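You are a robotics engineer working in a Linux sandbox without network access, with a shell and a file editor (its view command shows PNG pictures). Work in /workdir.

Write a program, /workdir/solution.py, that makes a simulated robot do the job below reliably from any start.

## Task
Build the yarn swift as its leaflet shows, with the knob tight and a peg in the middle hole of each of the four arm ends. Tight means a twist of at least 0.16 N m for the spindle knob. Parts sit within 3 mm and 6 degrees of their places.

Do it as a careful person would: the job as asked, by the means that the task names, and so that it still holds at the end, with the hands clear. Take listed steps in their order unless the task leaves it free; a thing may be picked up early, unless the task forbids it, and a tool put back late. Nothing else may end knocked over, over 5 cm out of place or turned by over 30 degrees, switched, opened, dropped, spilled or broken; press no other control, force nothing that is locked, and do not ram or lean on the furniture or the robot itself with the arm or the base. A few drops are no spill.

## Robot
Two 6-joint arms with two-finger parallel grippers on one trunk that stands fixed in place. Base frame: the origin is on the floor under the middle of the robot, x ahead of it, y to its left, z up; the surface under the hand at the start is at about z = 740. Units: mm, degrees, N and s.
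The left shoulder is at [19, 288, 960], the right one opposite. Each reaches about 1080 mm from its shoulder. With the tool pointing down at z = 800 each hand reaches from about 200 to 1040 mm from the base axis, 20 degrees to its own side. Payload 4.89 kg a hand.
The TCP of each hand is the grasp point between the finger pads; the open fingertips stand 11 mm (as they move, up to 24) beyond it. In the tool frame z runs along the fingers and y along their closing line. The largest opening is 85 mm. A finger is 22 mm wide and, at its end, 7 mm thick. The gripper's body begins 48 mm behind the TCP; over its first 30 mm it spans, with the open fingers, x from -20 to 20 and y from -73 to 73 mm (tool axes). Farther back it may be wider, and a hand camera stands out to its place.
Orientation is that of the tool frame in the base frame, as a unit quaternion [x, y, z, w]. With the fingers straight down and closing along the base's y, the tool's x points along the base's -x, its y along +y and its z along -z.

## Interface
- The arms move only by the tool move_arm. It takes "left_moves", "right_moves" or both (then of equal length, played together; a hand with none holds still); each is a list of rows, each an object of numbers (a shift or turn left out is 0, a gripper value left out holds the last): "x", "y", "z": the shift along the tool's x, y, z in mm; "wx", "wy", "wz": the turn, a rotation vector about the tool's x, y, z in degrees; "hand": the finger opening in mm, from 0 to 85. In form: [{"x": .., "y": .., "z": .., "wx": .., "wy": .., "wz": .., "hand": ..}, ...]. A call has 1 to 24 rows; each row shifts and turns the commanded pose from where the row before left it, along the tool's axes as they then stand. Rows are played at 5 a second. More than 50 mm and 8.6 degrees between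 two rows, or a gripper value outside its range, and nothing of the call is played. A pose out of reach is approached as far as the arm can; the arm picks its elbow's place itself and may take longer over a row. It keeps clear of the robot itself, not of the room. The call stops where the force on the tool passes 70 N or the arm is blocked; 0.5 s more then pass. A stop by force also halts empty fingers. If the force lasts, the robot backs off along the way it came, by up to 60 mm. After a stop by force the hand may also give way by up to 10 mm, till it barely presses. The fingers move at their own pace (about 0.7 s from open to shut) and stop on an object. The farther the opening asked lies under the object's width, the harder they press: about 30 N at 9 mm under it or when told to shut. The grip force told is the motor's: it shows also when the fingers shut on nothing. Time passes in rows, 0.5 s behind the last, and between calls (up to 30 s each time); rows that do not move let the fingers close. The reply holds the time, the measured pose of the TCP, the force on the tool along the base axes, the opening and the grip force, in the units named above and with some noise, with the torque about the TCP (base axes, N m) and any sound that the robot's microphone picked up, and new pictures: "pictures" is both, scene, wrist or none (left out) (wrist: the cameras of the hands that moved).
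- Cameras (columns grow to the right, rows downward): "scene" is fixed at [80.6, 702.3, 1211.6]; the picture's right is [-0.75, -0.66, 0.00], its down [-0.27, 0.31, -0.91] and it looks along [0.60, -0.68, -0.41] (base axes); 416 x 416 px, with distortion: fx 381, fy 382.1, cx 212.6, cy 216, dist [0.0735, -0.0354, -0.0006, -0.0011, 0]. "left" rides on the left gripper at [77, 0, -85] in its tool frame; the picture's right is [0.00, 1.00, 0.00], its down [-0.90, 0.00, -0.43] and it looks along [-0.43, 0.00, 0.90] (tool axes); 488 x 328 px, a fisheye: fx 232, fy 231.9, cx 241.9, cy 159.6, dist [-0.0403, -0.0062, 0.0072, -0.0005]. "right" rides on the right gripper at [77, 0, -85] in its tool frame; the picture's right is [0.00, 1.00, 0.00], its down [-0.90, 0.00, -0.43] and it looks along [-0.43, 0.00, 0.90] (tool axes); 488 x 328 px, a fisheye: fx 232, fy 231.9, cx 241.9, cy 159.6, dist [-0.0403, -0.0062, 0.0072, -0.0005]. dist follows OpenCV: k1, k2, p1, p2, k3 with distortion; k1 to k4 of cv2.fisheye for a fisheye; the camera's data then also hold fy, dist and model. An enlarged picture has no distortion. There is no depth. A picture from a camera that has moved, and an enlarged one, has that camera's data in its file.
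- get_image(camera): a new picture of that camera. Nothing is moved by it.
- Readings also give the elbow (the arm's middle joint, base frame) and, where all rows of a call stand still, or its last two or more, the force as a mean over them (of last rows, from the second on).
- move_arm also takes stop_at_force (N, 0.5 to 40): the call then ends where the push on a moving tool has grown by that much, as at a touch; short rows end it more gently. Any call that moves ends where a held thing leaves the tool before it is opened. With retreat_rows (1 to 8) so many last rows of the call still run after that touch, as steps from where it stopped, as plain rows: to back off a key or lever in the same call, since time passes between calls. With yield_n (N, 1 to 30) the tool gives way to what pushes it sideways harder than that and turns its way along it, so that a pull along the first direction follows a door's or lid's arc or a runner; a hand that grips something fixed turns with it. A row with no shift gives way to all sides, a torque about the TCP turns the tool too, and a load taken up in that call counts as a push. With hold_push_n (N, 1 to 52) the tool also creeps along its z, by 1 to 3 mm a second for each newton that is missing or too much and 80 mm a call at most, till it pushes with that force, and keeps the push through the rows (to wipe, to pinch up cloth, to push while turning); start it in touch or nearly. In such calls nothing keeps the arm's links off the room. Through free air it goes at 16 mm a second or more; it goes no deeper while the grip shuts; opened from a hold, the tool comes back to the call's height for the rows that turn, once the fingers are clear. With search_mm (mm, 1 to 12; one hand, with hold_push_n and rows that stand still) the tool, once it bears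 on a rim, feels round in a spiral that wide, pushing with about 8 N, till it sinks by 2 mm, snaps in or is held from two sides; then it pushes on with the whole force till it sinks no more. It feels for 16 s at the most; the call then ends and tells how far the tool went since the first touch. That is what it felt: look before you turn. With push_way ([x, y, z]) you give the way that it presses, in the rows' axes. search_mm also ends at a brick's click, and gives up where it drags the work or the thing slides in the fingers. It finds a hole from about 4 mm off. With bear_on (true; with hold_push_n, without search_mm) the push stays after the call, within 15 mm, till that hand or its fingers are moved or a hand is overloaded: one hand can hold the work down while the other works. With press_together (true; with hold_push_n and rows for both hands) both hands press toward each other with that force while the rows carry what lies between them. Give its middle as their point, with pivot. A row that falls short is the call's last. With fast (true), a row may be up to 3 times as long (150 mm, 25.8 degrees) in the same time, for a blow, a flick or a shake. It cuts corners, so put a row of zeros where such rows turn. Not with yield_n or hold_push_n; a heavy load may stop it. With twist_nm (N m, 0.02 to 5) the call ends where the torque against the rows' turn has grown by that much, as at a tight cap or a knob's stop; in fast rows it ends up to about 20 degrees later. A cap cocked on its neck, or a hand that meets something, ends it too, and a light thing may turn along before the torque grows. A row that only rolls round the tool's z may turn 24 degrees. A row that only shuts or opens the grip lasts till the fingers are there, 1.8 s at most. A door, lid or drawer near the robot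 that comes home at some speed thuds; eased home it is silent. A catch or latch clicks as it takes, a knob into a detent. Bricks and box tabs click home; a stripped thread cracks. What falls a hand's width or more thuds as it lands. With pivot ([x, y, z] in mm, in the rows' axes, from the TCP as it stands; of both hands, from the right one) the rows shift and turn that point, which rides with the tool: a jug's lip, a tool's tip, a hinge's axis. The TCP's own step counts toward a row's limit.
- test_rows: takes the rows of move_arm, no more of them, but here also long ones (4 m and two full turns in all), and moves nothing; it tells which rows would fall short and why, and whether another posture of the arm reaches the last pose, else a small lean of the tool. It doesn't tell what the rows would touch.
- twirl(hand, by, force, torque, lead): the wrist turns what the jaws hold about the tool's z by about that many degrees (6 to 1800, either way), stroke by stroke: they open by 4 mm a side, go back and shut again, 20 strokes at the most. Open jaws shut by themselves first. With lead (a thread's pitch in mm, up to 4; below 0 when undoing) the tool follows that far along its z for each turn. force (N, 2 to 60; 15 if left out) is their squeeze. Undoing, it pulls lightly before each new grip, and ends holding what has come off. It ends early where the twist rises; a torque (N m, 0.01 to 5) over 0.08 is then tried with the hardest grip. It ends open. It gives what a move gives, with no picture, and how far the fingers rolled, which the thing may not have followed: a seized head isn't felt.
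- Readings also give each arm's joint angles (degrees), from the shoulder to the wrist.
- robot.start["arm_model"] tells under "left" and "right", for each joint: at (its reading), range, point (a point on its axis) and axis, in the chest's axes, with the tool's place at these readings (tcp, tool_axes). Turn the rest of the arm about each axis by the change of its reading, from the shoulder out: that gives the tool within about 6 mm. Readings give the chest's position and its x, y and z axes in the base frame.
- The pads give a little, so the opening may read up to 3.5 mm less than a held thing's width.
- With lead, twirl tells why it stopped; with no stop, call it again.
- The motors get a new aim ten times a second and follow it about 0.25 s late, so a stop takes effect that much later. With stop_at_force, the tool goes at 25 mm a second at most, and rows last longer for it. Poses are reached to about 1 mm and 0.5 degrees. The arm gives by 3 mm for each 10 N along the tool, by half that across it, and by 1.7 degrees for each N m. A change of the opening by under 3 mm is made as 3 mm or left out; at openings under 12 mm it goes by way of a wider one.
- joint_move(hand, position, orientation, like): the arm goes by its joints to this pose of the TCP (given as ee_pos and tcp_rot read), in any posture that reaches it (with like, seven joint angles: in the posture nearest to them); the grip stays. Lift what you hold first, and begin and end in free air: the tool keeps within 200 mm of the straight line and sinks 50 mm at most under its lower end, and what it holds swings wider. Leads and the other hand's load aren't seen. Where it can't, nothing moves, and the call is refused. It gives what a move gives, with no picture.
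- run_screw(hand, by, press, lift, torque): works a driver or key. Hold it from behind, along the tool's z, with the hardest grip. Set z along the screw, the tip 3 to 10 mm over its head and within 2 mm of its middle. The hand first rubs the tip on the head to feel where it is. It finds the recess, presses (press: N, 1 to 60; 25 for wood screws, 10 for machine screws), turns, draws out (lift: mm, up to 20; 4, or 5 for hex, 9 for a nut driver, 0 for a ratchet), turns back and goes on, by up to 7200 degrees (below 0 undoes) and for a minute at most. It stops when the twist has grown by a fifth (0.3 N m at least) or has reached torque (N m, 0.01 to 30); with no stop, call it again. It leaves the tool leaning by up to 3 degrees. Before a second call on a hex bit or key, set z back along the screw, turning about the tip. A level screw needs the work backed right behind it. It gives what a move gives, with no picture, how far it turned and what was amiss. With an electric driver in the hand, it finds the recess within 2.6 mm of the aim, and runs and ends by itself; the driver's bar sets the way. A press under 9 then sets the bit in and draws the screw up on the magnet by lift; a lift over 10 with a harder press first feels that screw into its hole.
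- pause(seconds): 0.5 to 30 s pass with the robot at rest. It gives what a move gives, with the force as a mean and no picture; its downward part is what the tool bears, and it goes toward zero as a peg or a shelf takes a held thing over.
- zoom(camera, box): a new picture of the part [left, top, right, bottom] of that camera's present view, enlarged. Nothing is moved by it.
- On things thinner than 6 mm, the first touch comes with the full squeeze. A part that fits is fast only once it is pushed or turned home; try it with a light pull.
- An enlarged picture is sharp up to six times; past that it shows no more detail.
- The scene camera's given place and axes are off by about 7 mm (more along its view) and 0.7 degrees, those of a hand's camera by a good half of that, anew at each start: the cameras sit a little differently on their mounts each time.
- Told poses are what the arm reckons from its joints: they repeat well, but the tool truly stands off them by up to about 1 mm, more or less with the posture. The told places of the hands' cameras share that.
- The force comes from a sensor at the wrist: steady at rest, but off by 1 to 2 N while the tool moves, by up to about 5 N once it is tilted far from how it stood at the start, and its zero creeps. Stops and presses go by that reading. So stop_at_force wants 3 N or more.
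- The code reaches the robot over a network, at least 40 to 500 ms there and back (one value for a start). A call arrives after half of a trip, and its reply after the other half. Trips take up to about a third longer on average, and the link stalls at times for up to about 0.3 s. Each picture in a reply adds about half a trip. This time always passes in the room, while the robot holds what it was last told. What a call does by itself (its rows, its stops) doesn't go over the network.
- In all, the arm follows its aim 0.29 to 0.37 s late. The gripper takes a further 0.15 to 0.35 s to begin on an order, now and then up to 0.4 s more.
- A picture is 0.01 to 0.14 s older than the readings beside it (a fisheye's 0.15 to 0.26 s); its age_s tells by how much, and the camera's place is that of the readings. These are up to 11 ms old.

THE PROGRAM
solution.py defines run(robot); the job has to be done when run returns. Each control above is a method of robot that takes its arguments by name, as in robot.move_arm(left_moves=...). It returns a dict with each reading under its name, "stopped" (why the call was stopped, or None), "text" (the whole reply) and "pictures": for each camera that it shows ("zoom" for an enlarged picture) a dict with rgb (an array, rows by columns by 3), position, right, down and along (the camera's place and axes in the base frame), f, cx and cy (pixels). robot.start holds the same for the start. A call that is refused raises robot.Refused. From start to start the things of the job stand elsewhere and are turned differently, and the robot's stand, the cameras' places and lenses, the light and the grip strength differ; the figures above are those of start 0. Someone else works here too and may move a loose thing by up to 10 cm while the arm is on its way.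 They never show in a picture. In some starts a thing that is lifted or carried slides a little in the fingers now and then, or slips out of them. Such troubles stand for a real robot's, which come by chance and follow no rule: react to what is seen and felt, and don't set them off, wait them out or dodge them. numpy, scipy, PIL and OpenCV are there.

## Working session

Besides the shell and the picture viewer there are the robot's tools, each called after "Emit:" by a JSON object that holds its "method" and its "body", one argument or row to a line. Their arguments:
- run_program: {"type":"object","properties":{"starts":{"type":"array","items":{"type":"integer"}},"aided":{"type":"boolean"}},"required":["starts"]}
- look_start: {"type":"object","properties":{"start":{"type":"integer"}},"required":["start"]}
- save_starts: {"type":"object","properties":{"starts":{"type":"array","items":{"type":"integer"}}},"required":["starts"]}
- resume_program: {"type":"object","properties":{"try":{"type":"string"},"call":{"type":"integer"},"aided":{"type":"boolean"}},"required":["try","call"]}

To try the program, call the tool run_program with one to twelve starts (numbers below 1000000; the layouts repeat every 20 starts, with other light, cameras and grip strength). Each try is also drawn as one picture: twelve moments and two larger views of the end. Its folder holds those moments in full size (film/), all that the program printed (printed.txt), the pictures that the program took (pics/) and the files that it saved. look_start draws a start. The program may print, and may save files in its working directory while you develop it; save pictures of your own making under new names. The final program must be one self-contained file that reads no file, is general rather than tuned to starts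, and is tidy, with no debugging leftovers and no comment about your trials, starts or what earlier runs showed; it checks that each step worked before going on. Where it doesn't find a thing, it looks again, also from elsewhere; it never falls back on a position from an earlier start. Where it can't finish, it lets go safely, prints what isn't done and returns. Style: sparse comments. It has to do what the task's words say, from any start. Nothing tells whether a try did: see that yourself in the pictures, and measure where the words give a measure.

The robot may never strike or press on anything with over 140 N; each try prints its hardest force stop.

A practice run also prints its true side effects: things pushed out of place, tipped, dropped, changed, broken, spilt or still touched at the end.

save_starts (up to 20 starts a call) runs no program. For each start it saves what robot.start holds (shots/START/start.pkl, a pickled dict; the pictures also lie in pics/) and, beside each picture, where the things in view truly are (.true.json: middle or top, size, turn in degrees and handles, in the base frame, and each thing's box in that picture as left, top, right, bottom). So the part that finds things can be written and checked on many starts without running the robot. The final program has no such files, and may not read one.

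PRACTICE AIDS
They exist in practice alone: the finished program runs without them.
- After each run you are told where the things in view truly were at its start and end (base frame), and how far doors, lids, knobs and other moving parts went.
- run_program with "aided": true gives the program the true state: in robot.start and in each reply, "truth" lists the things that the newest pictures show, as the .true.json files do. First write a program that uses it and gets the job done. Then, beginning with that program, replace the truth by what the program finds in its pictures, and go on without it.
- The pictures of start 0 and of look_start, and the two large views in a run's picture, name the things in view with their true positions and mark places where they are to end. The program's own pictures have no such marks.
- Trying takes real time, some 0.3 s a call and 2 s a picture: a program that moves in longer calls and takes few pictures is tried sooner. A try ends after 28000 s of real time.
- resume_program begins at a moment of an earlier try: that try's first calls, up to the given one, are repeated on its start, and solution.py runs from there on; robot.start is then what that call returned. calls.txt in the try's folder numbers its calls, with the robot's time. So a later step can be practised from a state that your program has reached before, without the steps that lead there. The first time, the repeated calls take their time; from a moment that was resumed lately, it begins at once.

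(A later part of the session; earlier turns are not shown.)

```bash
cd /workdir && cat src/g_job.py
```

```text
# ---------------------------------------------------------------- the job

TIGHT = 0.26  # N m
SAG = 12.0  # how far an arm's middle hole sinks as the arms tip on the spindle


class Job(Planner):
    def wanted(self):
        """What should be in sight on the mat; what is hardest to mistake comes first."""
        away = self.built + [load.kind for load in self.loads()]
        parts = [kind for kind in (*ORDER[:2], 'dark arm', 'pale arm', 'collar', 'knob') if kind not in away]
        return ['stand'] + ['swift'] * bool(self.built) + parts + ['peg']

    # ------------------------------------------------------------ handling

    def descend(self, hand, goal, kind):
        if not hand.move(goal, settle=2, stop_at_force=4):
            raise Trouble(f'the hand touched something on its way down to the {kind}')

    def close_on(self, hand, kind):
        hand.grip(max(WIDTHS[kind] - 12, 0))
        note('gripped', kind, hand.side, hand.width, hand.force)  #dev
        if abs(hand.width + 1 - WIDTHS[kind]) > 4:
            raise Trouble(f'the fingers did not close on the {kind}')

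    def pick(self, way):
        hand, thing, others = way.hand, way.thing, self.things(but=way.thing)
        self.give_way_to(hand)
        self.travel(hand, shift(z=HOVER) @ thing.pose @ way.grip, WIDTHS[thing.kind] + 14)
        for height, play in ((35, 8), (0, 3)):
            thing = self.inspect(thing, self.close_ups(hand, thing), thing.play(play), others)
            self.descend(hand, shift(z=height) @ thing.pose @ way.grip, thing.kind)
        self.close_on(hand, thing.kind)
        self.take_off(way.thing)
        held = inv(hand.pose) @ thing.pose
        hand.held = thing.at(shift(y=-(held @ way.grip)[1, 3]) @ held)  # the fingers centre it
        on_spindle = self.built and norm((thing.pose - self.base)[:2, 3]) < 8
        hand.rise(MAT_Z + TIP + 14 - thing.place[2] if on_spindle else LIFT, step=12)

    def release(self, hand, kind):
        hand.held = None
        hand.grip(WIDTHS[kind] + 14)
        hand.rise(HOVER - 10, step=25, settle=2)

    def put(self, hand, goal):
        """Lays the held part on the mat, or stands a peg in its stand."""
        self.travel(hand, shift(z=LIFT) @ goal @ inv(hand.held.pose))
        self.measure_load(hand)
        tool = goal @ inv(hand.held.pose)
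        if hand.held.kind == 'peg' and hand.load.upright:
            hand.arrive(shift(z=TENON + 5) @ tool)
            self.lower(hand, goal[2, 3])
        elif hand.move(shift(z=8) @ tool, stop_at_force=4):
            hand.move(shift(z=-5) @ tool, step=2, stop_at_force=3)
        load = hand.load
        note('put', load.kind, say(inv(goal) @ load.pose), hand.force)  #dev
        if load.place[2] > goal[2, 3] + (15 if load.fallen else 6):
            raise Trouble(f'something is in the way of the {load.kind}')
        self.release(hand, load.kind)
        load = load.at(shift(*(load.pose - goal)[:2, 3]) @ goal)
        self.loose.append(self.inspect(load, self.close_ups(hand, load), load.play(6), self.things()))

    def lower(self, hand, height):
        """Slides the held part down to this height, feeling for the hole or the notch where it catches."""
        for attempt in range(5):
            hand.rise(height - 3 - hand.load.place[2], step=2, stop_at_force=3)
            short = hand.load.place[2] - height
            note('lower', hand.held.kind, short, hand.force, bool(hand.stopped))  #dev
            if short < 3.5 or attempt == 4:
                return short < 3.5
            push = {'hold_push_n': 3, 'push_way': (-hand.aim[2, :3]).tolist()}
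            if short < 12 and (hand.held.kind, attempt % 2) in (('cross foot', 0), ('cross foot', 1), ('dark arm', 1)):
                hand.follow([turn(Z, a, hand.load.place) @ hand.aim for a in (1, 2, 1, 0, -1, -2, -1, 0)], **push)
            else:
                hand.follow([hand.aim] * 2, search_mm=2 + attempt // 2, **push)
            note('felt', hand.load.place[2] - height, hand.force)  #dev

    def stack(self, hand, goal):
        """Sets the held part on the spindle."""
        kind = hand.held.kind
        facing, above = inv(self.seat(kind)) @ goal, TIP - SEATS[kind][2, 3]
        for _ in range(3):
            self.locate(self.look_twice(hand, shift(z=above + 14) @ goal @ inv(hand.held.pose), self.top()))
            seen = self.measure_load(hand)
            goal = self.seat(kind) @ facing
            tool = goal @ inv(hand.held.pose)
            if not seen or clearance(gripper(WIDTHS[kind] + 14).surface, [tool], self.swift())[0] < 1.5:
                raise Trouble(f'the {kind} has slid too far in the fingers')
            hand.arrive(shift(z=above + 5) @ tool)
            down = self.lower(hand, goal[2, 3] + (6 if kind == 'knob' else 0))
            if hand.load.place[2] < MAT_Z + TIP - 6:
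                # the feet may have been dragged along
                self.base = shift(*(hand.load.pose - goal)[:2, 3]) @ self.base
                note('dragged', (hand.load.pose - goal)[:2, 3])  #dev
            if down:
                break
            hand.rise(MAT_Z + TIP + 14 - hand.load.place[2], step=10, settle=2)
        else:
            raise Trouble(f'the {kind} would not go on the spindle')
        self.release(hand, kind)
        self.find_on_spindle(hand, kind)
        if kind not in self.built:
            raise Trouble(f'the {kind} is not seated')

    # ------------------------------------------------------------ feet, collar and arms

    def get_ready(self):
        if self.mat is None:
            self.find_mat()
        if raw := [hand for hand in self.hands if not hand.calibrated]:
            self.survey(['stand', 'pale arm'])
        for hand in raw:
            self.calibrate(hand)
        self.survey(self.wanted())

    def build(self):
        if not self.built:
            self.base = self.choose_site()
        for _ in range(18):
            if self.built == ORDER:
                return
            if way := self.next_move():
                self.bring(way)
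            elif self.built:
                self.drag(self.way_to_room(lambda trial: trial.rehearse() < np.inf))
            else:
                break
        raise Trouble('no way to bring the parts to their places')

    def bring(self, way):
        self.pick(way)
        if norm((way.goal - self.base)[:2, 3]) > 1:
            self.put(way.hand, way.goal)
        elif self.built:
            self.stack(way.hand, way.goal)
        else:
            self.put(way.hand, way.goal)
            self.base = self.loose.pop().pose
            self.built.append(way.thing.kind)

    def over_hub(self, way=(0, 0, 0)):
        """Brings a hand over the spindle, its fingers closing along this way, and measures where the swift stands."""
        tool = level(*self.base[:2, 3], MAT_Z + 165, wrap(np.degrees(np.arctan2(-way[0], way[1])), 180)) @ DOWN
        ends = shift(z=-35) @ [tool, shift(*way) @ tool]
        hand = min(self.hands, key=lambda hand: hand.posture(ends)[0].max() + norm((hand.pose - self.base)[:3, 3]) / 4)
        self.give_way_to(hand)
        self.travel(hand, tool, 46)
        self.locate(self.close_ups(hand, self.top()))
        return hand

    def slide(self, hand, way):
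        if norm(way) > 8:
            self.base = shift(*way) @ self.base
            if not hand.move(shift(*way) @ hand.aim, stop_at_force=12):
                raise Trouble('the swift caught on something')

    def drag(self, way):
        """Slides the swift over the mat by its knob, or by the tip of its spindle."""
        note('DRAG', way)  #dev
        hand, kind = self.over_hub(way), 'knob' if 'knob' in self.built else 'spindle foot'
        self.descend(hand, shift(*(self.base - hand.aim)[:3, 3] + 93 * Z) @ hand.aim, kind)
        self.close_on(hand, kind)
        self.slide(hand, way)
        self.release(hand, kind)
        self.locate(self.close_ups(hand, self.top()), 14)

    # ------------------------------------------------------------ the knob

    def take_knob(self, hand):
        """Grips the knob with the wrist wound back; tells the twist that the sensor shows without load."""
        tools = np.array([level(*self.base[:2, 3], MAT_Z + 96, yaw) @ DOWN for yaw in range(0, 360, 2)])
        tool = tools[np.argmin(np.abs(hand.posture(tools)[1] - hand.sign * (ROLL - 3)))]
        if norm((hand.pose - tool)[:3, 3]) > 15:
            self.travel(hand, shift(z=40) @ tool, 46)
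            self.descend(hand, tool, 'knob')
        else:
            hand.grip(42)
            hand.roll(hand.sign * (hand.posture(hand.aim)[1] - hand.posture(tool)[1]), 23)
            hand.move(shift(3, 3, 3) @ tool, tool)
        zero = hand.twist
        self.close_on(hand, 'knob')
        return zero

    def stroke(self, hand):
        """Turns the knob step by step, by nearly a turn or till it is tight; tells the twist on it."""
        zero = self.take_knob(hand)
        hand.rise(-1.2)
        twist = firm = 0
        while twist < TIGHT and firm < 12 and hand.sign * hand.posture(hand.aim)[1] > 18 - ROLL:
            firm = firm + 1 if twist > 0.07 else 0
            if firm in (3, 5, 7, 9):
                # the feet turn along on the mat unless they are pressed down
                hand.rise(-1.5)
            hand.roll(4 if firm else 18, 9)
            twist = hand.twist - zero
            note('  twist', twist, hand.force) if twist > 0.07 else None  #dev
        note('stroke', twist, hand.force, hand.width)  #dev
        return twist

    def tighten(self):
        """Runs the knob on, slides the swift by it to where the arms can turn, and makes it tight."""
        hand = self.over_hub()
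        for count in range(11):
            twist = self.stroke(hand)
            if count == 1 or (count == 0 and twist >= TIGHT):
                self.slide(hand, self.turning_site(hand) - self.base[:3, 3])
            if twist >= TIGHT:
                break
        self.release(hand, 'knob')
        views = self.close_ups(hand, self.top())
        self.locate(views, 14)
        knob = Thing('knob', self.seat('knob'))
        found = self.inspect(knob, views, (0.7, 0.7, 12, 0, 0, 0), [self.top()])
        if twist < TIGHT or found.place[2] > knob.place[2] + 3:
            raise Trouble('the knob did not get tight')
        self.tight = True

    # ------------------------------------------------------------ the pegs

    def turn_arms(self, spin):
        """Turns the arms to this angle on the feet, holding one of them near the hub."""
        def arc(end, angle):
            tool = self.hole(end) @ shift(-85, 0, 10) @ DOWN
            return [turn(Z, a, self.base[:3, 3]) @ tool for a in np.linspace(0, angle, int(abs(angle) / 7) + 2)]

        def strain(hand, end, angle):
            stretch, roll = hand.posture(shift(z=HOVER) @ arc(end, angle))
            return max(np.abs(np.unwrap(roll, period=360)).max() - ROLL, stretch.max() - REACH) + abs(angle) / 10

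        if not self.turns_freely():
            self.drag(self.way_to_room(Planner.turns_freely))
        angle = wrap(spin - self.spin)
        ways = product(self.hands, range(4), (angle, angle - 360 * np.sign(angle)))
        hand, end, angle = min(ways, key=lambda way: strain(*way))
        self.give_way_to(hand)
        self.travel(hand, shift(z=HOVER) @ arc(end, angle)[0], 44)
        self.locate(self.close_ups(hand, self.top()), 8)
        poses = arc(end, angle + wrap(spin - self.spin - angle))
        self.descend(hand, poses[0], 'arm')
        self.close_on(hand, 'pale arm')
        self.spin = spin
        if not hand.follow(poses[1:] + poses[-1:], stop_at_force=12):
            raise Trouble('the arms do not turn freely')
        self.release(hand, 'pale arm')
        self.locate(self.close_ups(hand, self.top()), 8)

    def find_hole(self, hand, end, hover):
        """Goes over a middle hole and measures its mouth; the arms may hang to one side."""
        arm = Thing('dark arm' if end % 2 else 'pale arm', self.hole(end) @ shift(-145, 0, -16))
        views = self.look_twice(hand, hover, arm, 145)
        tip = 3.5 if self.filled else 1
        found = self.inspect(arm, views, (4, 4, 0.5, tip, tip, 5), self.all_but(arm.kind))
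        self.follow_arm(arm, found)
        return found.pose @ shift(145, 0, 16)

    def press_peg(self, hand, mouth):
        """Pushes the held peg in and tells how deep it went. The arm tips under any push, so the peg leans along."""
        hand.rise(MAT_Z + 41 - hand.load.place[2], step=1.5, stop_at_force=3)
        note('peg touch', apply(inv(mouth), hand.load.place), MAT_Z + 64 - hand.load.place[2], hand.force, bool(hand.stopped))  #dev
        hand.move(turn(mouth[:3, 1], 5.5, hand.load.place + 2 * Z) @ hand.aim, step=2)
        for force in (18, 25, 32):
            hand.move(shift(*-44 * hand.load.pose[:3, 2]) @ hand.aim, step=2, stop_at_force=force)
            self.measure_load(hand, 0.5)
            depth = MAT_Z + 64 - SAG - hand.load.place[2] - 0.35 * hand.force[2]
            note('peg push', force, depth, apply(inv(mouth), hand.load.place), hand.force, bool(hand.stopped))  #dev
            if not 3 < depth < TENON - 2:
                break
        return depth

    def set_peg(self, hand, goal):
        end = min(self.empty(), key=lambda end: norm((self.hole(end) - goal)[:3, 3]))
        facing = inv(self.hole(end)) @ goal
        for _ in range(4):
            mouth = self.find_hole(hand, end, shift(z=TENON + 20) @ self.hole(end) @ facing @ inv(hand.held.pose))
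            if not self.measure_load(hand):
                raise Trouble('the peg has slid too far in the fingers')
            tool = level(*mouth[:3, 3], yaw_of(hand.load.pose)) @ inv(hand.held.pose)
            hand.arrive(shift(z=5) @ tool)
            depth = self.press_peg(hand, mouth)
            if depth > TENON / 2:
                break
            hand.move(shift(z=20) @ tool, step=3, settle=3)
        else:
            raise Trouble('a peg would not go into its hole')
        hand.move(shift(z=MAT_Z + 64 - TENON - (tool @ hand.held.pose)[2, 3]) @ tool, step=2, settle=2)
        note('peg level', hand.force)  #dev
        self.release(hand, 'peg')
        if not self.sees(hand, self.peg_in(end), self.things(), 3):
            raise Trouble('a peg did not stay in its hole')
        self.filled.append(end)
        if depth < TENON - 5:
            self.stuck.append(TENON - depth)

    def set_pegs(self):
        for _ in range(18):
            if not self.empty():
                break
            way, spin = self.next_peg()
            if way is None:
                self.drag(self.way_to_room(lambda trial: trial.next_peg()[0]))
            elif spin != self.spin:
                self.turn_arms(spin)
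            else:
                self.pick(way)
                (self.put if way.thing.fallen else self.set_peg)(way.hand, way.goal)
        if self.empty():
            raise Trouble('no way to bring a peg to an empty hole')
        if abs(wrap(self.spin, 180)) > 3:
            self.turn_arms(self.spin - wrap(self.spin, 180))

    # ------------------------------------------------------------ mishaps

    def lay_aside(self, hand):
        """Puts the held part on a spare spot. A small one that is held too askew for that is let down in the open."""
        load, fingers = hand.load, gripper(WIDTHS[hand.held.kind] + 14).surface
        self.give_way_to(hand)
        for spot in self.spare_spots(load):
            goals = alike(load.kind, spot)
            tools = goals @ inv(hand.held.pose)
            stretch, roll = hand.posture(shift(z=HOVER) @ tools)
            good = (stretch < REACH + 5) & (np.abs(roll) < ROLL) & ~awkward(shift(z=4) @ tools, fingers)
            good &= clearance(fingers, tools, self.things()) > 2
            if good.any():
                return self.put(hand, goals[np.where(good, stretch + np.abs(roll), np.inf).argmin()])
        if load.kind in ROUND and (spots := self.open_spots(load)):
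            self.travel(hand, shift(*(spots[0] - load.axes)[:2, 3]) @ hand.aim)
            self.set_down(hand)
        raise Trouble(f'no good place for the {load.kind}')

    def set_down(self, hand):
        """The last resort: lowers the held part till it touches something, and lets go."""
        hand.rise(MAT_Z - 5 - hand.load.surface[:, 2].min(), stop_at_force=3)
        self.release(hand, hand.held.kind)

    def back_off(self, hand):
        if hand.pose[2, 3] < MAT_Z + 200:
            if not hand.held:
                hand.grip(min(max(hand.width + 10, 22), 85))
            hand.rise(MAT_Z + 205 - hand.pose[2, 3], step=15)

    def recover(self):
        """After a mishap: hands up, a new look at everything, and a held part laid aside."""
        for hand in self.hands:
            self.back_off(hand)
        site = self.base
        if site is not None:
            self.survey(self.wanted())
        for hand in self.hands:
            if hand.held:
                self.lay_aside(hand)
        if len(self.built) == 1 and np.abs(apply(self.base, 130 * ring(2)) - apply(site, 130 * ring(2))).max() > 15:
            self.loose.append(Thing(self.built.pop(), self.base))

    def leave(self, hand):
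        for step in (self.back_off, self.lay_aside, self.set_down, self.rest):
            with suppress(Trouble, self.robot.Refused):
                if self.mat is not None and (hand.held or step not in (self.lay_aside, self.set_down)):
                    step(hand)

    def work(self, steps):
        """Does the steps, with a new look after each mishap, and leaves the hands empty and clear."""
        mishaps = Counter()
        while steps and sum(mishaps.values()) < 20 and self.variety < 4:
            try:
                if mishaps:
                    self.recover()
                while steps:
                    steps[0]()
                    steps.pop(0)
                    self.variety = 0
            except (Trouble, self.robot.Refused) as trouble:
                print('Mishap:', trouble)
                note('TROUBLE', trouble)  #dev
                self.variety = mishaps[str(trouble), len(self.filled)]
                mishaps[str(trouble), len(self.filled)] += 1
        for hand in sorted(self.hands, key=lambda hand: not hand.held):
            self.leave(hand)

    def undone(self):
        faults = [f'the {kind} is not fitted' for kind in ORDER if kind not in self.built]
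        faults += ['the knob is not tight'] * (not self.tight)
        faults += [f'{len(self.empty())} of the arm ends have no peg'] * bool(self.empty())
        return faults + [f'a peg is stuck {short:.0f} mm short of home' for short in self.stuck]


def run(robot):
    job = Job(robot)
    job.work([job.get_ready, job.build, job.tighten, job.set_pegs])
    print('Not done: ' + '; '.join(job.undone()) if job.undone() else 'The swift is built.')
```

```bash
cd /workdir && sed -n 305,345p src/f_bench.py; cat src/c_shapes.py
```

```text
        hand = self.nearest(self.part('stand').place)
        for pose in sorted(self.stand_places(), key=lambda T: norm((T - hand.pose @ hand.camera)[:3, 3])):
            if missing() and self.sees(hand, Thing('peg', pose), self.things()):
                self.loose.append(Thing('peg', pose))
        for end in self.empty() if 'knob' in self.built else ():
            if missing() and self.sees(self.nearest(self.hole(end)[:3, 3]), self.peg_in(end), self.things(), 3, 0.6):
                self.filled.append(end)
        while missing() and (peg := self.spot('peg', views, self.things())):
            self.loose.append(peg)
        return not missing()

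    def find_swift(self, views):
        feet, arms = self.feet(), self.arms()
        others = self.loose + [Thing('behind', self.mat)]
        found = top = self.spot((arms or feet).kind, views, others, 48 if arms else 0)
        if not top:
            return False
        if arms:
            view = self.nearest(top.place).zoom(apply(shift(*top.place), ring(8) * 130 - 40 * Z))
            tries = [feet.at(level(*top.place[:2], MAT_Z, yaw)) for yaw in range(0, 90, 6)]
            found, share = best_of(fit(thing, [view], (2, 2, 0, 0, 0, 4), [top, *others]) for thing in tries)
            note('feet', say(found.pose), share, off(found))  #dev
            if share < 0.35:
                return False
        change = wrap(yaw_of(found.pose) - yaw_of(self.base), 90 if feet.kind == 'feet' else 180)
        self.base = level(*top.place[:2], MAT_Z, yaw_of(self.base) + change)
        if arms:
            change = wrap(yaw_of(top.pose) - yaw_of(self.arms().pose), 90 if arms.kind == 'arms' else 180)
            self.spin = wrap(self.spin + change)
        return True

    def feet(self):
        return Thing('feet' if 'cross foot' in self.built else 'spindle foot', self.base)

    def arms(self):
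        if 'dark arm' in self.built:
            return Thing('arms', self.seat('dark arm'))
        return Thing('pale arm', self.seat('pale arm')) if 'pale arm' in self.built else None

    def close_ups(self, hand, thing, middle=0):
        """An enlarged picture of a thing, and of a long one's middle as well."""


# ---------------------------------------------------------------- shapes (origin at the bottom middle, x along a bar)

FAR = 30.0


def stroke(a, b, piece=16.0):
    """A straight edge, cut into pieces of five points."""
    count = int(np.ceil(norm(np.subtract(b, a)) / piece))
    along = (np.arange(count)[:, None] + np.linspace(0.15, 0.85, 5)) / count
    return a + along[..., None] * np.subtract(b, a)


def circle(x, z, radius):
    count = 12 if radius < 10 else 20
    return ring(5 * count).reshape(count, 5, 3) * radius + [x, 0, z]


def corner_gap(a, b):
    return np.sqrt(np.maximum(a, 0)**2 + np.maximum(b, 0)**2) + np.minimum(np.maximum(a, b), 0)


class Shape:
    """Solids for clearance and sight lines, and edges to look for in pictures."""

    def __init__(self, solids, edges=(), profile=(), underside=()):
        self.solids = np.array(solids, float)
        self.edges, self.profile, self.underside = list(edges), profile, underside
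        self.low = (self.solids[:, :3] - self.solids[:, 3:6]).min(0)
        self.high = (self.solids[:, :3] + self.solids[:, 3:6]).max(0)

    def gap(self, x, y, z):
        """Signed distance of each point, up to FAR."""
        (x0, y0, z0), (x1, y1, z1) = self.low - FAR, self.high + FAR
        near = (x > x0) & (x < x1) & (y > y0) & (y < y1) & (z > z0) & (z < z1)
        x, y, z, least = x[near], y[near], z[near], FAR
        for mx, my, mz, hx, hy, hz, corner in self.solids:
            side = corner_gap(np.abs(x - mx) - hx + corner, np.abs(y - my) - hy + corner) - corner
            least = np.minimum(least, corner_gap(side, np.abs(z - mz) - hz))
        gap = np.full(near.shape, FAR)
        gap[near] = least
        return gap

    def outline(self, eye):
        edges = self.edges + list(self.underside) * int(eye[2] < norm(eye[:2]) / 3)
        toward = unit(eye * [1, 1, 0])
        for (r0, z0), (r1, z1) in zip(self.profile, self.profile[1:]):
            cos = (r0 + (r1 - r0) * (eye[2] - z0) / (z1 - z0 + 1e-9)) / max(norm(eye[:2]), 1e-9)
            for sign in (-1, 1) if abs(cos) < 0.9 and z1 - z0 > 3 else ():
                d = cos * toward + sign * np.sqrt(1 - cos**2) * np.cross(Z, toward)
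                edges.append(stroke(r0 * d + z0 * Z, r1 * d + z1 * Z, 8.0))
        return np.concatenate(edges) if edges else np.zeros((0, 5, 3))

    @cached_property
    def surface(self):
        points = []
        for *middle, hx, hy, hz, corner in self.solids:
            x, y, z = (np.linspace(-h, h, int(h / 7) + 2) for h in (hx, hy, hz))
            if corner:
                points += [middle + p * corner + h * Z for p in ring(12 if corner < 20 else 20) for h in z]
            else:
                points += [np.add(middle, p) for p in product(x, y, z) if (np.abs(p) == (hx, hy, hz)).any()]
        return np.array(points)


def block(x0, x1, y0, y1, z0, z1):
    return [(x0 + x1) / 2, (y0 + y1) / 2, (z0 + z1) / 2, (x1 - x0) / 2, (y1 - y0) / 2, (z1 - z0) / 2, 0]


def rod(radius, z0, z1):
    return [0, 0, (z0 + z1) / 2, radius, radius, (z1 - z0) / 2, radius]


def rods(profile):
    return [rod(min(r0, r1), z0, z1) for (r0, z0), (r1, z1) in zip(profile, profile[1:]) if z1 > z0]


def prism(section, width):
    """Edges of a body with this section in x and z."""
    edges = []
    for (x0, z0), (x1, z1) in zip(section, section[1:] + section[:1]):
        edges.append(stroke((x0, -width / 2, z0), (x0, width / 2, z0)))
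        edges += [stroke((x0, y, z0), (x1, y, z1)) for y in (-width / 2, width / 2) if z0 == z1]
    return edges


def bar(length, width, height, notch_up, holes, post=()):
    a, b, mid = length / 2, width / 2, height / 2
    flat, cut = (0, height) if notch_up else (height, 0)
    n = b + 0.2
    section = [(-a, flat), (a, flat), (a, cut), (n, cut), (n, mid), (-n, mid), (-n, cut), (-a, cut)]
    solids = [block(-a, -n, -b, b, 0, height), block(n, a, -b, b, 0, height), block(-a, a, -b, b, *sorted((flat, mid)))]
    rims = [circle(x, mid if notch_up and x == 0 else height, HOLE) for x in holes]
    return Shape(solids + rods(post), prism(section, width) + rims, post)


def turned(profile, rims=(), rims_below=()):
    return Shape(rods(profile), [circle(0, z, r) for r, z in rims], profile, [circle(0, z, r) for r, z in rims_below])


def crossed(a, b):
    """Two bars as one shape, the second along y."""
    solids, edges = b.solids[:, [1, 0, 2, 4, 3, 5, 6]], [edge[..., [1, 0, 2]] for edge in b.edges]
    return Shape([*a.solids, *solids], a.edges + edges, a.profile)


HOLE, TENON, TIP = 4.25, 14, 78
ARM_HOLES = (-180, -145, -110, 0, 110, 145, 180)
SPINDLE = [(4, 9), (4, 65), (3, 65), (3, 78)]
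SHAPES = {
    'spindle foot': bar(260, 40, 18, True, (), SPINDLE),
    'cross foot': bar(260, 40, 18, False, (0,)),
    'collar': turned([(16, 0), (16, 30)], [(16, 0.3), (15.8, 30), (4.15, 30)]),
    'pale arm': bar(400, 30, 16, True, ARM_HOLES),
    'dark arm': bar(400, 30, 16, False, ARM_HOLES),
    'knob': turned([(9, 0), (10, 4), (15.5, 8), (16, 21), (13, 26)], [(13, 26)], [(3.2, 0), (9, 0), (15.5, 8)]),
    'peg': turned([(4, 0), (4, 14), (7.5, 14), (7.5, 102), (9.5, 107), (9.5, 111), (6, 115)],
                  [(4, 1), (7.5, 14), (9.5, 111)]),
    'spindle': turned(SPINDLE),
    'hole': Shape([block(-9, 9, -9, 9, -9, 0)], [circle(0, 0, HOLE)]),
    'stand': Shape([block(-50, 50, -50, 50, 0, 16)], prism([(-50, 0), (50, 0), (50, 16), (-50, 16)], 100)),
    # the room behind the mat, where the leaflet leans
    'behind': Shape([block(x, 600, -600, 600, -20, z) for x, z in ((214, 67), (270, 150), (325, 260))]),
}
SHAPES['feet'] = crossed(SHAPES['spindle foot'], SHAPES['cross foot'])
SHAPES['arms'] = crossed(SHAPES['dark arm'], SHAPES['pale arm'])
ROUND = ('collar', 'knob', 'peg')
WIDTHS = {'spindle foot': 8, 'cross foot': 40, 'collar': 32, 'pale arm': 30, 'dark arm': 30, 'knob': 32, 'peg': 16}

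# the parts in the leaflet's order, each at its place on the spindle foot
SEATS = {'spindle foot': shift(), 'cross foot': turn(Z, 90), 'collar': shift(z=18), 'pale arm': shift(z=48),
         'dark arm': level(0, 0, 48, 90), 'knob': shift(z=66)}
ORDER = list(SEATS)


class Thing:
    def __init__(self, kind, pose, shape=None):
        self.kind, self.pose, self.shape = kind, pose, shape or SHAPES.get(kind)
        self.place = pose[:3, 3]
        self.upright = kind in ROUND and lean_of(pose) < 45
        self.fallen = kind in ROUND and not self.upright
        self.axes = pose
        if self.fallen:
            self.axes = level(*apply(pose, self.shape.high * Z / 2), np.degrees(np.arctan2(pose[1, 2], pose[0, 2])))

    @property
    def surface(self):
        return apply(self.pose, self.shape.surface)

    def at(self, pose):
        return Thing(self.kind, pose, self.shape)

    def play(self, mm, height=0):
        """The spread for a fit, if it may have slid by so much. A long part may lie propped up on something, too."""
        if self.kind in ROUND:
            tip = mm * (self.fallen and self.kind == 'peg')
            return mm, mm, height + tip, 0, tip, self.fallen * 60 * mm / self.shape.high[2]
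        tip = mm / 2 * (self.place[2] > MAT_Z + 1)
        return mm, mm, height + tip, tip, tip, mm / 3

    def gap(self, points):
        return self.shape.gap(*np.moveaxis(apply(inv(self.pose), points), -1, 0))


def clearance(points, poses, things):
    """For each pose, the least gap between these points, carried along with it, and the things."""
    poses, gaps = np.reshape(poses, (-1, 4, 4)), np.full(np.shape(poses)[:-2], FAR)
    columns, radius = np.c_[points, np.ones(len(points))].T, norm(points).max()
    for thing in things:
        local = inv(thing.pose) @ poses
        near = norm(local[:, :3, 3] - np.clip(local[:, :3, 3], thing.shape.low, thing.shape.high)) < radius + FAR
        found = thing.shape.gap(*(local[near, axis] @ columns for axis in range(3))).min(1)
        gaps.flat[near] = np.minimum(gaps.flat[near], found)
    return gaps


@cache
def gripper(opening):
    """The hand with its camera, in the tool frame."""
    w = opening / 2
    tip = 24 - 13 * (opening / 85)**3
    solids = [block(-20, 20, -62 - opening / 8, 62 + opening / 8, -100, -48), rod(40, -160, -86),
              rod(50, -290, -200), block(-57, 102, -19, 19, -120, -74)]
    for sign in (-1, 1):
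        solids += [block(-11, 11, *sorted((sign * w, sign * (w + 11))), tip - 30, tip),
                   block(-15, 15, *sorted((sign * w, sign * (w + 26))), tip - 48, tip - 30),
                   block(-19, 19, *sorted((sign * (w + 2), sign * (w / 2 + 50))), -48, tip - 48)]
    return Shape(solids)
```

```bash
cd /workdir && cat src/d_fit.py src/e_find.py; cat dev/lib.py dev/resume.py dev/devhead.py dev/devtail.py; cat /tmp/w1.py
```

```text
# ---------------------------------------------------------------- fitting a shape to pictures

SCAN = 48


def hidden(view, points, things):
    rays = unit(view.eye - points)[:, None] * np.r_[1.5:20:1.5, 20:260:5][:, None]
    ahead = norm(rays) < norm(view.eye - points)[:, None] - 35
    covered = np.zeros(len(points), bool)
    for thing in things:
        covered |= ((thing.gap(points[:, None] + rays) < -0.15) & ahead).any(1)
    return covered


def in_sight(view, thing, others):
    """The share of a thing that is in the picture and not behind something."""
    return (view.shows(view.project(thing.surface)) & ~hidden(view, thing.surface, [*others, *view.blinds])).mean()


def edge_responses(view, thing, others, spread, axes):
    """For each visible piece of edge: the contrast across it, and how it moves in the picture with the pose."""
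    points = apply(thing.pose, thing.shape.outline(apply(inv(thing.pose), view.eye)))
    uv = view.project(points)
    inside = view.shows(uv).all(1) & (norm(uv[:, 4] - uv[:, 0]) > 1)
    inside[inside] = ~hidden(view, points[inside, 2], [thing, *others, *view.blinds])
    middles, uv = points[inside, 2], uv[inside]
    if not len(uv):
        return np.zeros((0, 2 * SCAN + 1)), np.zeros((0, 6)), np.zeros(0)
    across = unit(np.gradient(uv, axis=1))[..., ::-1] * [1, -1]
    nudged = [view.project(apply(axes @ nudge(0.1 * d) @ inv(axes), middles)) for d in np.eye(6)]
    motion = ((nudged - uv[:, 2]) * across[:, 2]).sum(2).T / 0.1
    step = max(0.25, np.percentile(np.abs(motion) @ spread, 90) / SCAN)
    offsets = np.arange(-SCAN, SCAN + 1) * step
    scan = uv[:, :, None] + across[:, :, None] * offsets[:, None]
    colours = view.sample(scan).mean(1)
    blur = max(0.9 / step, 0.8)
    slope = gaussian_filter1d(colours, blur, axis=1, order=1) - gaussian_filter1d(colours, 4 * blur, axis=1, order=1)
    brightness = gaussian_filter1d(colours.mean(2), 6 * blur, axis=1) + 12
    scale = view.picture['f'] / norm(middles - view.eye)
    return norm(slope) * blur / brightness, motion / step, step / scale


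def rough_step(response, motion, spread):
    """The change of pose, within the spread, that lays most edges on contrast."""
    random = np.random.default_rng(0)
    tries = random.uniform(-1, 1, (6000, 6)) * spread
    for scale in (0.08, 0.04, 0.015, 0.005):
        merit = gaussian_filter1d(response**2 / (response**2 + 0.08**2), 0.6 + 25 * scale, axis=1)
        index = np.clip(np.rint(tries @ motion.T).astype(int) + SCAN, 0, 2 * SCAN)
        score = merit[np.arange(len(merit)), index].mean(1) - 0.004 * ((tries / (spread + 1e-9))**2).sum(1)
        best = tries[np.argsort(-score)[:100]]
        tries = best.repeat(30, 0) + random.normal(0, scale, (3000, 6)) * spread
        tries = np.where(random.random(tries.shape) < 0.08, random.uniform(-1, 1, tries.shape) * spread, tries)
    return best[0]


def fine_step(response, motion, pitch, spread, moved):
    """Least squares on the nearest contrast peaks. Also tells which pieces of edge were found."""
    offsets = np.arange(-SCAN, SCAN + 1)
    peaks = (response >= np.roll(response, 1, 1)) & (response > np.roll(response, -1, 1)) & (np.abs(offsets) < 20)
    index = np.argmax(peaks * np.sqrt(response) / (1 + (offsets / 8)**2), 1)
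    a, b, c = (response[np.arange(len(index)), index + k] for k in (-1, 0, 1))
    found = offsets[index] + np.clip((a - c) / (2 * (a - 2 * b + c) - 1e-12), -1, 1)
    trust = b**2 / (b**2 + 0.04**2)
    change = np.zeros(6)
    for width in (6, 4, 3, 2):
        weighted = motion.T * trust / (1 + ((found - motion @ change) / width)**2)**2 / 9
        stiffness = 4 / (spread + 1e-6)**2
        change = np.linalg.solve(weighted @ motion + np.diag(stiffness), weighted @ found - stiffness * moved)
    close = np.abs(found - motion @ change) < np.maximum(4.5, 0.45 / pitch)
    return change, close & (b > np.maximum(0.018, 2.5 * np.median(response, 1)))


def share_found(matched, motion):
    """The share of a bar's edges that was found. Edges across it have to be among them."""
    ways = unit(motion[:, :2])
    weakest = eigvalsh(ways[matched].T @ ways[matched], ways.T @ ways + np.eye(2))[0]
    return min(matched.mean(), weakest + 0.1)


def fit(thing, views, spread, others=(), axes=None):
    """The thing moved so that its edges match the pictures, and the share of its edges found there.

    spread: how far it may be off, along and about the axes (its own, unless others are given).
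    """
    spread, moved = np.array(spread, float), np.zeros(6)
    start, axes = thing.pose, thing.axes if axes is None else axes
    for reach in (1, 0.25, 0, 0):
        parts = [edge_responses(view, thing, others, spread * reach, axes @ nudge(moved)) for view in views]
        response, motion, pitch = (np.concatenate(p) for p in zip(*parts))
        if len(response) < 7:
            return thing.at(start), 0.0
        if reach:
            change = rough_step(response, motion, spread * reach)
        else:
            change, matched = fine_step(response, motion, pitch, spread, moved)
        moved += change
        thing = thing.at(axes @ nudge(moved) @ inv(axes) @ start)
    return thing, share_found(matched, motion) if thing.shape.high[0] > 40 else matched.mean()


def best_of(fits):
    return max(fits, key=itemgetter(1))


def recognise(trials, view, spread, others):
    """The best fit of these. One that is mostly out of sight proves little."""
    fits = [fit(trial, [view], spread, others) for trial in trials]
    return best_of((thing, share * min(1, 2.5 * in_sight(view, thing, others))) for thing, share in fits)


# ---------------------------------------------------------------- finding things

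PALE, DARK, WHITE, BLACK = (-0.35, 1.35, -1), (1, -1.6, 0.6), (0.3, 0.3, 0.3), (0, 0, -1)
BLUE, BROWN = (-1, 0, 1), (1, 0, -1)

# colour against the surroundings, length, width, heights of the near and of the far outline
LOOKS = {
    'mat': (BLUE, 340, 820, 0, 0), 'stand': (PALE, 100, 100, 0, 16), 'pale arm': (PALE, 400, 30, 0, 16),
    'dark arm': (DARK, 400, 30, 0, 16), 'spindle foot': (PALE, 260, 40, 0, 18), 'cross foot': (PALE, 260, 40, 0, 18),
    'collar': (WHITE, 32, 32, 25, 30), 'knob': (BLACK, 34, 34, 10, 21), 'peg': (BROWN, 104, 15, 8, 11),
}
LOOKS['feet'], LOOKS['arms'] = LOOKS['spindle foot'], LOOKS['dark arm']


def candidates(kind, views, frame, half, yaws, cell=3.0):
    """Poses on the mat, the likeliest first, where the colour changes all round the thing's outline."""
    colour, length, width, *heights = LOOKS[kind]
    grid = apply(frame, lattice(*(np.arange(-h, h, cell) for h in half)))
    layers, weights = [], 1e-12
    for view, (sign, height) in product(views, zip((1, -1), heights)):
        uv = view.project(grid + height * Z)
        slope = np.stack(np.gradient(gaussian_filter(np.log(view.sample(uv) + 6) @ colour, 1.2)), -1)
        weight = view.shows(uv) / norm(grid - view.eye)**2
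        facing = sign * (view.eye - grid) @ frame[:3, :2]
        layers.append((np.float32(slope * (weight / (norm(slope) + 0.03))[..., None]), np.float32(facing)))
        weights = weights + weight / 2
    if kind in ('collar', 'knob'):
        sides, yaws = [(n, [n * length / 2]) for n in ring(24)], [0]
    else:
        along = np.linspace(-0.9, 0.9, 12)[:, None]
        sides = [(n, (n + np.cross(Z, n) * along) * [length / 2, width / 2, 0]) for n in ring(4)]
    pad, (rows, columns) = int(max(length, width) / cell), grid.shape[:2]
    scores = []
    for R in (turn(Z, yaw) for yaw in yaws):
        marks = []
        for outward, rim in sides:
            outward = np.float32(apply(R, outward)[:2])
            inward = -sum((slope @ outward) * (facing @ outward > 0) for slope, facing in layers) / weights
            inward, cells = np.pad(np.float32(inward), pad), np.rint(apply(R, rim) / cell).astype(int) + pad
            marks.append(sum(inward[i:i + rows, j:j + columns] for i, j, _ in cells) / len(rim))
        marks = np.reshape(marks, (4, -1, rows, columns)).mean(1)
        scores.append(0.7 * marks.mean(0) + 0.3 * marks.min(0))
    best, way = np.max(scores, 0), np.argmax(scores, 0)
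    while best.max() > 0.15:
        spot = np.unravel_index(best.argmax(), best.shape)
        yield Thing(kind, level(*grid[spot], yaw_of(frame) + yaws[way[spot]])), best[spot]
        best[norm(grid - grid[spot]) < 25] = 0


def calibrate_mount(views, arm, holes):
    """The error of a camera's mount, from pictures of an arm's holes taken all round. None if they disagree."""
    sights = []
    for view in views:
        seen, _ = fit(arm, [view], (12, 12, 6, 0, 0, 2))
        for hole in holes:
            rim, share = fit(Thing('hole', seen.pose @ shift(*hole)), [view], (1, 1, 8, 0, 0, 0))
            if share > 0.6:
                sights.append((view, hole, view.project(rim.place), norm(rim.place - view.eye) / view.picture['f']))
    if len(sights) < 2.3 * len(views):
        return None

    def misses(guess):
        pose = arm.pose @ level(*guess[6:8], 0, guess[8])
        seen = [(view.correct(guess[:6]).project(apply(pose, hole)) - uv) * size for view, hole, uv, size in sights]
        return np.concatenate([*seen, guess[:6] * [0.02, 0.02, 0.02, 0.15, 0.15, 0.15]])
    best = least_squares(misses, np.zeros(9), loss='soft_l1', f_scale=0.1)
    note('mount', best.x, len(sights), best.fun.std())  #dev
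    return best.x[:6] if np.percentile(np.abs(best.fun), 90) < 0.4 else None
import glob, pickle, sys
for f in sorted(glob.glob('/workdir/src/[a-g]_*.py')): exec(compile(open(f).read(), f, 'exec'))
exec(open('/workdir/dev/devhead.py').read())
DEV['loud'] = True
sys.path.insert(0, '/workdir/dev')
from mosaic import mosaic
def load(run): return pickle.load(open(glob.glob(f'/workdir/runs/{run}/log.pkl')[0], 'rb'))
def show(ims, names=None, cols=4, size=488, out='/workdir/m.png'):
    ims = [np.ascontiguousarray(np.clip(i, 0, 255).astype(np.uint8)[:, :, ::-1]) for i in ims]
    cv2.imwrite(out, mosaic(ims, names or ['']*len(ims), cols, size))
def true_pose(truth, n, k=0):
    t = [t for t in truth if t['name'] == n][k]
    return level(*t['centre'], t['yaw'])
def draw(view, things, others=(), up=1):
    im = cv2.resize(view.rgb, None, fx=up, fy=up, interpolation=cv2.INTER_CUBIC) if up != 1 else view.rgb.copy()
    im = 255*(np.clip(im, 0, 255)/255)**.75
    for t in things:
        P = apply(t.pose, t.shape.outline(apply(inv(t.pose), view.eye)))
        ok = ~hidden(view, P[:,2], [t, *others, *view.blinds])
        for u, v in view.project(P[ok][:, ::2].reshape(-1,3)):
            u, v = int(round((u+.5)*up-.5)), int(round((v+.5)*up-.5))
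            if 0 <= v < im.shape[0] and 0 <= u < im.shape[1]: im[v, u] = (0,255,0)
    return im
def true_things(truth):
    return [Thing(NAMES[t['name']], level(*t['centre'][:2], t['foot_top_z'][0], t['yaw'])) for t in truth if t['name'] in NAMES]
def unpack(t): return Thing(t[0], t[1], gripper(t[2]) if t[0] == 'hand' else None)
def view_of(log, v):
    p = dict(log['pics'][v[0]]); p['rgb'] = cv2.imdecode(p['rgb'], 1)
    out = View(p, blinds=[unpack(t) for t in v[2]]); out.pose = v[1]; out.eye = v[1][:3, 3]
    return out
def case(log, f): return unpack(f['thing']), [view_of(log, v) for v in f['views']], f['spread'], [unpack(t) for t in f['others']], f['axes']
def marks(view, thing, others=(), up=1):
    "matched pieces green, unmatched red"
    im = cv2.resize(view.rgb, None, fx=up, fy=up, interpolation=cv2.INTER_CUBIC) if up != 1 else view.rgb.copy()
    im = 255*(np.clip(im, 0, 255)/255)**.75
    P = apply(thing.pose, thing.shape.outline(apply(inv(thing.pose), view.eye))); uv = view.project(P)
    ok = view.shows(uv).all(1) & (norm(uv[:, 4] - uv[:, 0]) > 1); ok[ok] = ~hidden(view, P[ok, 2], [thing, *others, *view.blinds])
    if not ok.any(): return im
    r, m, p = edge_responses(view, thing, others, np.zeros(6), thing.pose)
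    _, good = fine_step(r, m, p, np.zeros(6), np.zeros(6))
    for piece, g in zip(uv[ok], good):
        for u, v in piece:
            u, v = int(round((u+.5)*up-.5)), int(round((v+.5)*up-.5))
            if 0 <= v < im.shape[0] and 0 <= u < im.shape[1]: im[v, u] = (0,255,0) if g else (255,0,0)
    return im
def overlays(specs, cols=4, size=400):
    ims, names = [], []
    for run, kind, clock in specs:
        log = load(run)
        f = [f for f in log['fits'] if f['thing'][0] == kind and abs(f['clock'] - clock) < 0.8][0]
        t, vs, sp, o, ax = case(log, f)
        for v in vs: ims.append(marks(v, t.at(f['out']), o)); names.append('%s %s %d %.2f' % (run[9:], kind, clock, f['share']))
    show(ims, names, cols, size)
def snaps(run): return pickle.load(open(glob.glob(f'/workdir/runs/{run}/snaps.pkl')[0], 'rb'))
def raw_view(log, n, mount):
    p = dict(log['pics'][n]); p['rgb'] = cv2.imdecode(p['rgb'], 1)
    return View(p, mount)
def surveys(run, log=None):
    "pairs of survey views with the job's state before and the truth"
    log, sn = log or load(run), snaps(run)
    ps = log['pics']
    for a, b in zip(ps[3:], ps[4:]):
        if a.get('model') == b.get('model') == 'fisheye' and abs(a['clock'] - b['clock']) < 2:
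            s = ([s for s in sn if s['clock'] <= a['clock']] or sn[:1])[-1]
            tr = ([f for f in log['fits'] if f['clock'] >= a['clock'] - 1 and f['truth']] or [None])[0]
            cal = a['clock'] > 50
            yield a['clock'], [raw_view(log, p['n'], h[0] * cal) for p, h in zip((a, b), s['hands'])], s, tr and tr['truth']
"usage: resume.py RUN CALL [file with def RESUME(job, args)] ; builds solution.py that starts from the snapshot at that call"
import sys, pickle, base64, os
os.system('sh /workdir/dev/build.sh')
s = [s for s in pickle.load(open(f'/workdir/runs/{sys.argv[1]}/snaps.pkl', 'rb')) if s['call'] == int(sys.argv[2])][-1]
print(s['name'], s['call'], s['clock'])
code = open(sys.argv[3]).read() if len(sys.argv) > 3 else 'def RESUME(job, args): onward(job)\n'
open('/workdir/solution.py', 'a').write(f"\nimport base64\nSTATE = pickle.loads(base64.b64decode({base64.b64encode(pickle.dumps(s))!r}))\n" + code)
import pickle, time, sys
np.set_printoptions(precision=2, suppress=True, linewidth=200)
DEV = dict(clock=0, truth=None, t0=time.time(), log=[])
NAMES = {'spindle foot':'spindle foot','cross foot':'cross foot','bearing collar':'collar','pale swift arm':'pale arm','dark swift arm':'dark arm','spindle knob':'knob','swift peg':'peg'}
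def say(T): return np.r_[T[:3,3], yaw_of(T), lean_of(T)]
def note(*a):
    line = '%4.0f ' % DEV['clock'] + ' '.join('%.2f' % x if isinstance(x, (float, np.floating)) else str(x) for x in a)
    DEV['log'].append(line)
    if DEV.get('loud'): print(line)
def off(thing):
    kind = {'feet': 'spindle foot', 'arms': 'dark arm'}.get(thing.kind, thing.kind)
    ts = [t for t in DEV['truth'] or () if NAMES.get(t['name']) == kind]
    if not ts: return ''
    mid = apply(thing.pose, [0, 0, SHAPES[kind].high[2] / 2])
    t = min(ts, key=lambda t: norm(mid - t['centre']))
    return 'OFF %s %.0f tilt %s' % (np.round(mid - t['centre'], 1), 0 if kind in ROUND else wrap(yaw_of(thing.pose) - t['yaw'], 180), t['tilt'])


_fit, _run = fit, run
FITS, PICS, SNAPS = [], [], []
def pack(t): return (t.kind, t.pose, None if t.kind != 'hand' else [k for k in range(87) if gripper(k) is t.shape][0])
def fit(thing, views, spread, others=(), axes=None):
    out = _fit(thing, views, spread, others, axes)
    FITS.append(dict(clock=DEV['clock'], thing=pack(thing), spread=spread, others=[pack(t) for t in others], axes=axes, out=out[0].pose, share=out[1],
                     views=[(v.picture['n'], v.pose, [pack(t) for t in v.blinds]) for v in views], truth=DEV['truth']))
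    return out
class Tap:
    def __init__(s, robot): s.r, s.Refused = robot, robot.Refused; s.start = s.see(robot.start); DEV['calls'] = 0
    def see(s, r):
        DEV['calls'] = DEV.get('calls', 0) + 1
        DEV['clock'] = r.get('clock') or DEV['clock']
        if r.get('truth'): DEV['truth'] = r['truth']
        for p in (r.get('pictures') or {}).values():
            p['n'] = len(PICS); PICS.append({**p, 'clock': DEV['clock'], 'rgb': cv2.imencode('.jpg', p['rgb'], [1, 97])[1]})
        for l in r['text'].split('\n'):
            if any(w in l for w in ('thud', 'crack', 'click', 'short', 'limit', 'felt', 'search', 'sank')): note('   TEXT', l[:200])
        return r
    def __getattr__(s, name): return lambda **k: s.see(getattr(s.r, name)(**k))
def snap(name):
    old = getattr(Job, name)
    def new(self, *a):
        SNAPS.append(dict(name=name, call=DEV['calls'], clock=DEV['clock'], args=[x.side if isinstance(x, Hand) else None if isinstance(x, Way) else x for x in a],
                          job={**{k: copy(getattr(self, k)) for k in ('mat', 'base', 'built', 'filled', 'spin')}, 'loose': [pack(t) for t in self.loose]},
                          hands=[(h.mount, h.held and pack(h.held), h.aim, h.camera) for h in self.hands]))
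        note('--', name, a[0].thing.kind if a and isinstance(a[0], Way) else '', 'call', DEV['calls'])
        return old(self, *a)
    new.__name__ = name
    setattr(Job, name, new)
for name in ('pick', 'stack', 'lower', 'tighten', 'set_pegs', 'set_peg', 'turn_arms', 'recover'): snap(name)
def restore(robot, s):
    start = robot.pause(seconds=.5)
    start['pictures'] = {side: robot.get_image(camera=side)['pictures'][side] for side in ('left', 'right')}
    robot.start = start
    job = Job(robot); job.__dict__.update(s['job']); job.loose = [Thing(k, T) for k, T, _ in job.loose]
    for h, (mount, held, aim, camera) in zip(job.hands, s['hands']): h.calibrated = True; h.mount, h.held, h.aim, h.camera = mount, held and Thing(*held[:2]), aim, camera
    args = [job.hands[a == 'right'] if isinstance(a, str) else a for a in s['args']]
    return job, args
def onward(job, tight=False):
    job.tight = tight; job.work([job.build] + [job.tighten] * (not tight) + [job.set_pegs]); print('left', job.undone())
RESUME = None
def run(robot):
    import traceback
    try:
        RESUME(*restore(Tap(robot), STATE)) if RESUME else _run(Tap(robot))
    except Exception:
        DEV['log'].append(traceback.format_exc()); print(traceback.format_exc()[-600:])
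    finally:
        print('clock %.0f real %.0f' % (DEV['clock'], time.time() - DEV['t0']))
        open('notes.txt', 'w').write('\n'.join(DEV['log']) + '\n')
        pickle.dump(dict(fits=FITS, pics=PICS), open('log.pkl', 'wb')); pickle.dump(SNAPS, open('snaps.pkl', 'wb'))
exec(open('/workdir/dev/lib.py').read())
import os, json
d = '/workdir/runs/040_start104/pics/'
fs = sorted([f for f in os.listdir(d) if f.endswith('png')], key=lambda f: int(f.split('_')[0]))
want = [int(a) for a in sys.argv[1:]]
sel = [f for f in fs if int(f.split('_')[0]) in want]
show([cv2.imread(d + f)[:, :, ::-1] for f in sel], sel, 4, 370)
for f in sel: print(f, json.load(open(d + f.replace('png', 'json')))['position'])
```

```bash
cd /workdir && ls runs | tail -30; ls runs/040_start104; cat runs/040_start104/printed.txt | cut -c1-200; sed -n 150,215p runs/040_start104/calls.txt | cut -c1-170
```

```text
033_start38
033_start39
033_start41
034_start31
035_start15
036_start42
036_start43
036_start44
036_start45
036_start46
036_start47
036_start48
036_start49
036_start50
036_start51
037_start46
038_start45
039_start45
040_start100
040_start101
040_start102
040_start103
040_start104
040_start105
040_start106
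040_start107
040_start108
040_start109
041_start104
041_start107
calls.txt
film
film.png
pics
printed.txt
solution.py
Mishap: something is in the way of the spindle foot
Mishap: something is in the way of the spindle foot
Mishap: something is in the way of the spindle foot
Mishap: something is in the way of the spindle foot
Mishap: not found: pale arm
Mishap: something is in the way of the spindle foot
Not done: the spindle foot is not fitted; the cross foot is not fitted; the collar is not fitted; the pale arm is not fitted; the dark arm is not fitted; the knob is not fitted; the knob is not tight;
150 214.7 s move_arm
151 217.0 s move_arm
152 219.8 s move_arm
153 222.3 s move_arm
154 222.6 s get_image
155 223.2 s get_image
156 224.0 s zoom
157 224.9 s zoom
158 225.6 s zoom
159 226.2 s zoom
160 227.1 s zoom
161 227.8 s zoom
162 228.4 s zoom
163 229.5 s zoom
164 230.5 s zoom
165 231.5 s zoom
166 232.7 s zoom
167 233.9 s zoom
168 235.5 s zoom
169 236.7 s zoom
170 237.8 s zoom
171 239.4 s zoom
172 239.9 s zoom
173 240.5 s zoom
174 241.1 s zoom
175 241.6 s zoom
176 244.1 s move_arm
177 246.1 s move_arm
178 246.4 s get_image
179 246.9 s get_image
180 247.8 s zoom
181 248.4 s zoom
182 248.9 s zoom
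183 249.6 s zoom
184 250.6 s zoom
185 251.3 s zoom
186 251.9 s zoom
187 255.2 s move_arm
188 258.4 s move_arm
189 258.7 s zoom
190 259.2 s zoom
191 260.8 s move_arm
192 263.1 s move_arm
193 266.1 s move_arm
194 268.8 s move_arm
195 269.1 s get_image
196 269.6 s get_image
197 270.4 s zoom
198 271.3 s zoom
199 272.0 s zoom
200 272.7 s zoom
201 273.7 s zoom
202 274.2 s zoom
203 274.9 s zoom
204 275.8 s zoom
205 276.8 s zoom
206 277.6 s zoom
207 278.4 s zoom
208 279.7 s zoom
209 280.5 s zoom
210 281.2 s zoom
211 282.6 s zoom
212 283.7 s zoom
213 284.8 s zoom
214 286.6 s zoom
215 287.5 s zoom
```

```bash
cd /workdir && cat > solution.py <<'E'
import numpy as np
def run(robot):
    r = robot.get_image(camera='scene')
    for k in ('left_ee_pos','left_tcp_rot','left_width','right_ee_pos','right_tcp_rot','left_elbow','right_elbow'):
        print(k, robot.start.get(k))
    for t in r.get('truth', []):
        print(t['name'], t['centre'], t['yaw'], t['tilt'])
    robot.get_image(camera='left'); robot.get_image(camera='right')
E
cat > /tmp/w2.py <<'E'
import json,glob
for f in sorted(glob.glob('/workdir/runs/040_start104/pics/*.json')):
    print(f.split('/')[-1], end=' ')
E
python3 /tmp/w2.py | cut -c1-600; grep -n "peg push\|peg touch\|peg level" runs/041_start107/notes.txt
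```

```text
000_left.json 000_right.json 000_scene.json 003_left.json 005_right.json 006_zoom.json 007_zoom.json 011_zoom.json 014_zoom.json 016_zoom.json 019_zoom.json 021_zoom.json 024_zoom.json 028_zoom.json 030_zoom.json 033_zoom.json 035_zoom.json 038_zoom.json 040_zoom.json 044_left.json 045_right.json 046_zoom.json 048_zoom.json 049_zoom.json 050_zoom.json 051_zoom.json 052_zoom.json 053_zoom.json 054_zoom.json 056_zoom.json 057_zoom.json 058_zoom.json 059_zoom.json 060_zoom.json 066_zoom.json 067_zoom.json 069_zoom.json 070_zoom.json 077_zoom.json 078_zoom.json 084_zoom.json 085_zoom.json 089_zoom
132: 541 peg touch [  0.9   -0.22 -10.16] 11.77 [0.2 0.5 1.1] True
134: 547 peg push 18 11.29 [ -2.21  -0.63 -22.52] [2.  0.6 2.3] True
136: 550 peg push 25 12.01 [ -2.32  -0.74 -25.09] [-0.3  0.1  7.6] True
138: 552 peg level [2.3 1.2 0.9]
149: 579 peg touch [  0.03   0.15 -13.43] 13.91 [-0.1  0.1  2. ] True
151: 585 peg push 18 12.95 [ -1.72   0.69 -26.79] [-0.2 -0.2  6.6] True
153: 588 peg level [-0.3  0.4  0.2]
164: 624 peg touch [ -0.12  -0.   -19.68] 13.53 [-0.3  0.8  1.6] True
166: 631 peg push 18 13.55 [ -2.41  -0.56 -33.75] [0.  0.4 6.1] True
168: 634 peg level [-0.7  2.2  0.1]
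188: 696 peg touch [  0.48   0.03 -11.97] 12.90 [-0.2  0.   1.9] True
190: 701 peg push 18 9.51 [ -1.96   0.38 -22.77] [-0.4 -0.3  6.2] True
192: 704 peg push 25 10.31 [ -2.5   -0.19 -24.17] [-0.3  0.2  7.9] True
194: 707 peg push 32 11.60 [ -2.69  -0.34 -25.82] [-1.  -0.1  8.9] True
196: 710 peg level [2.5 1.3 1.9]
```

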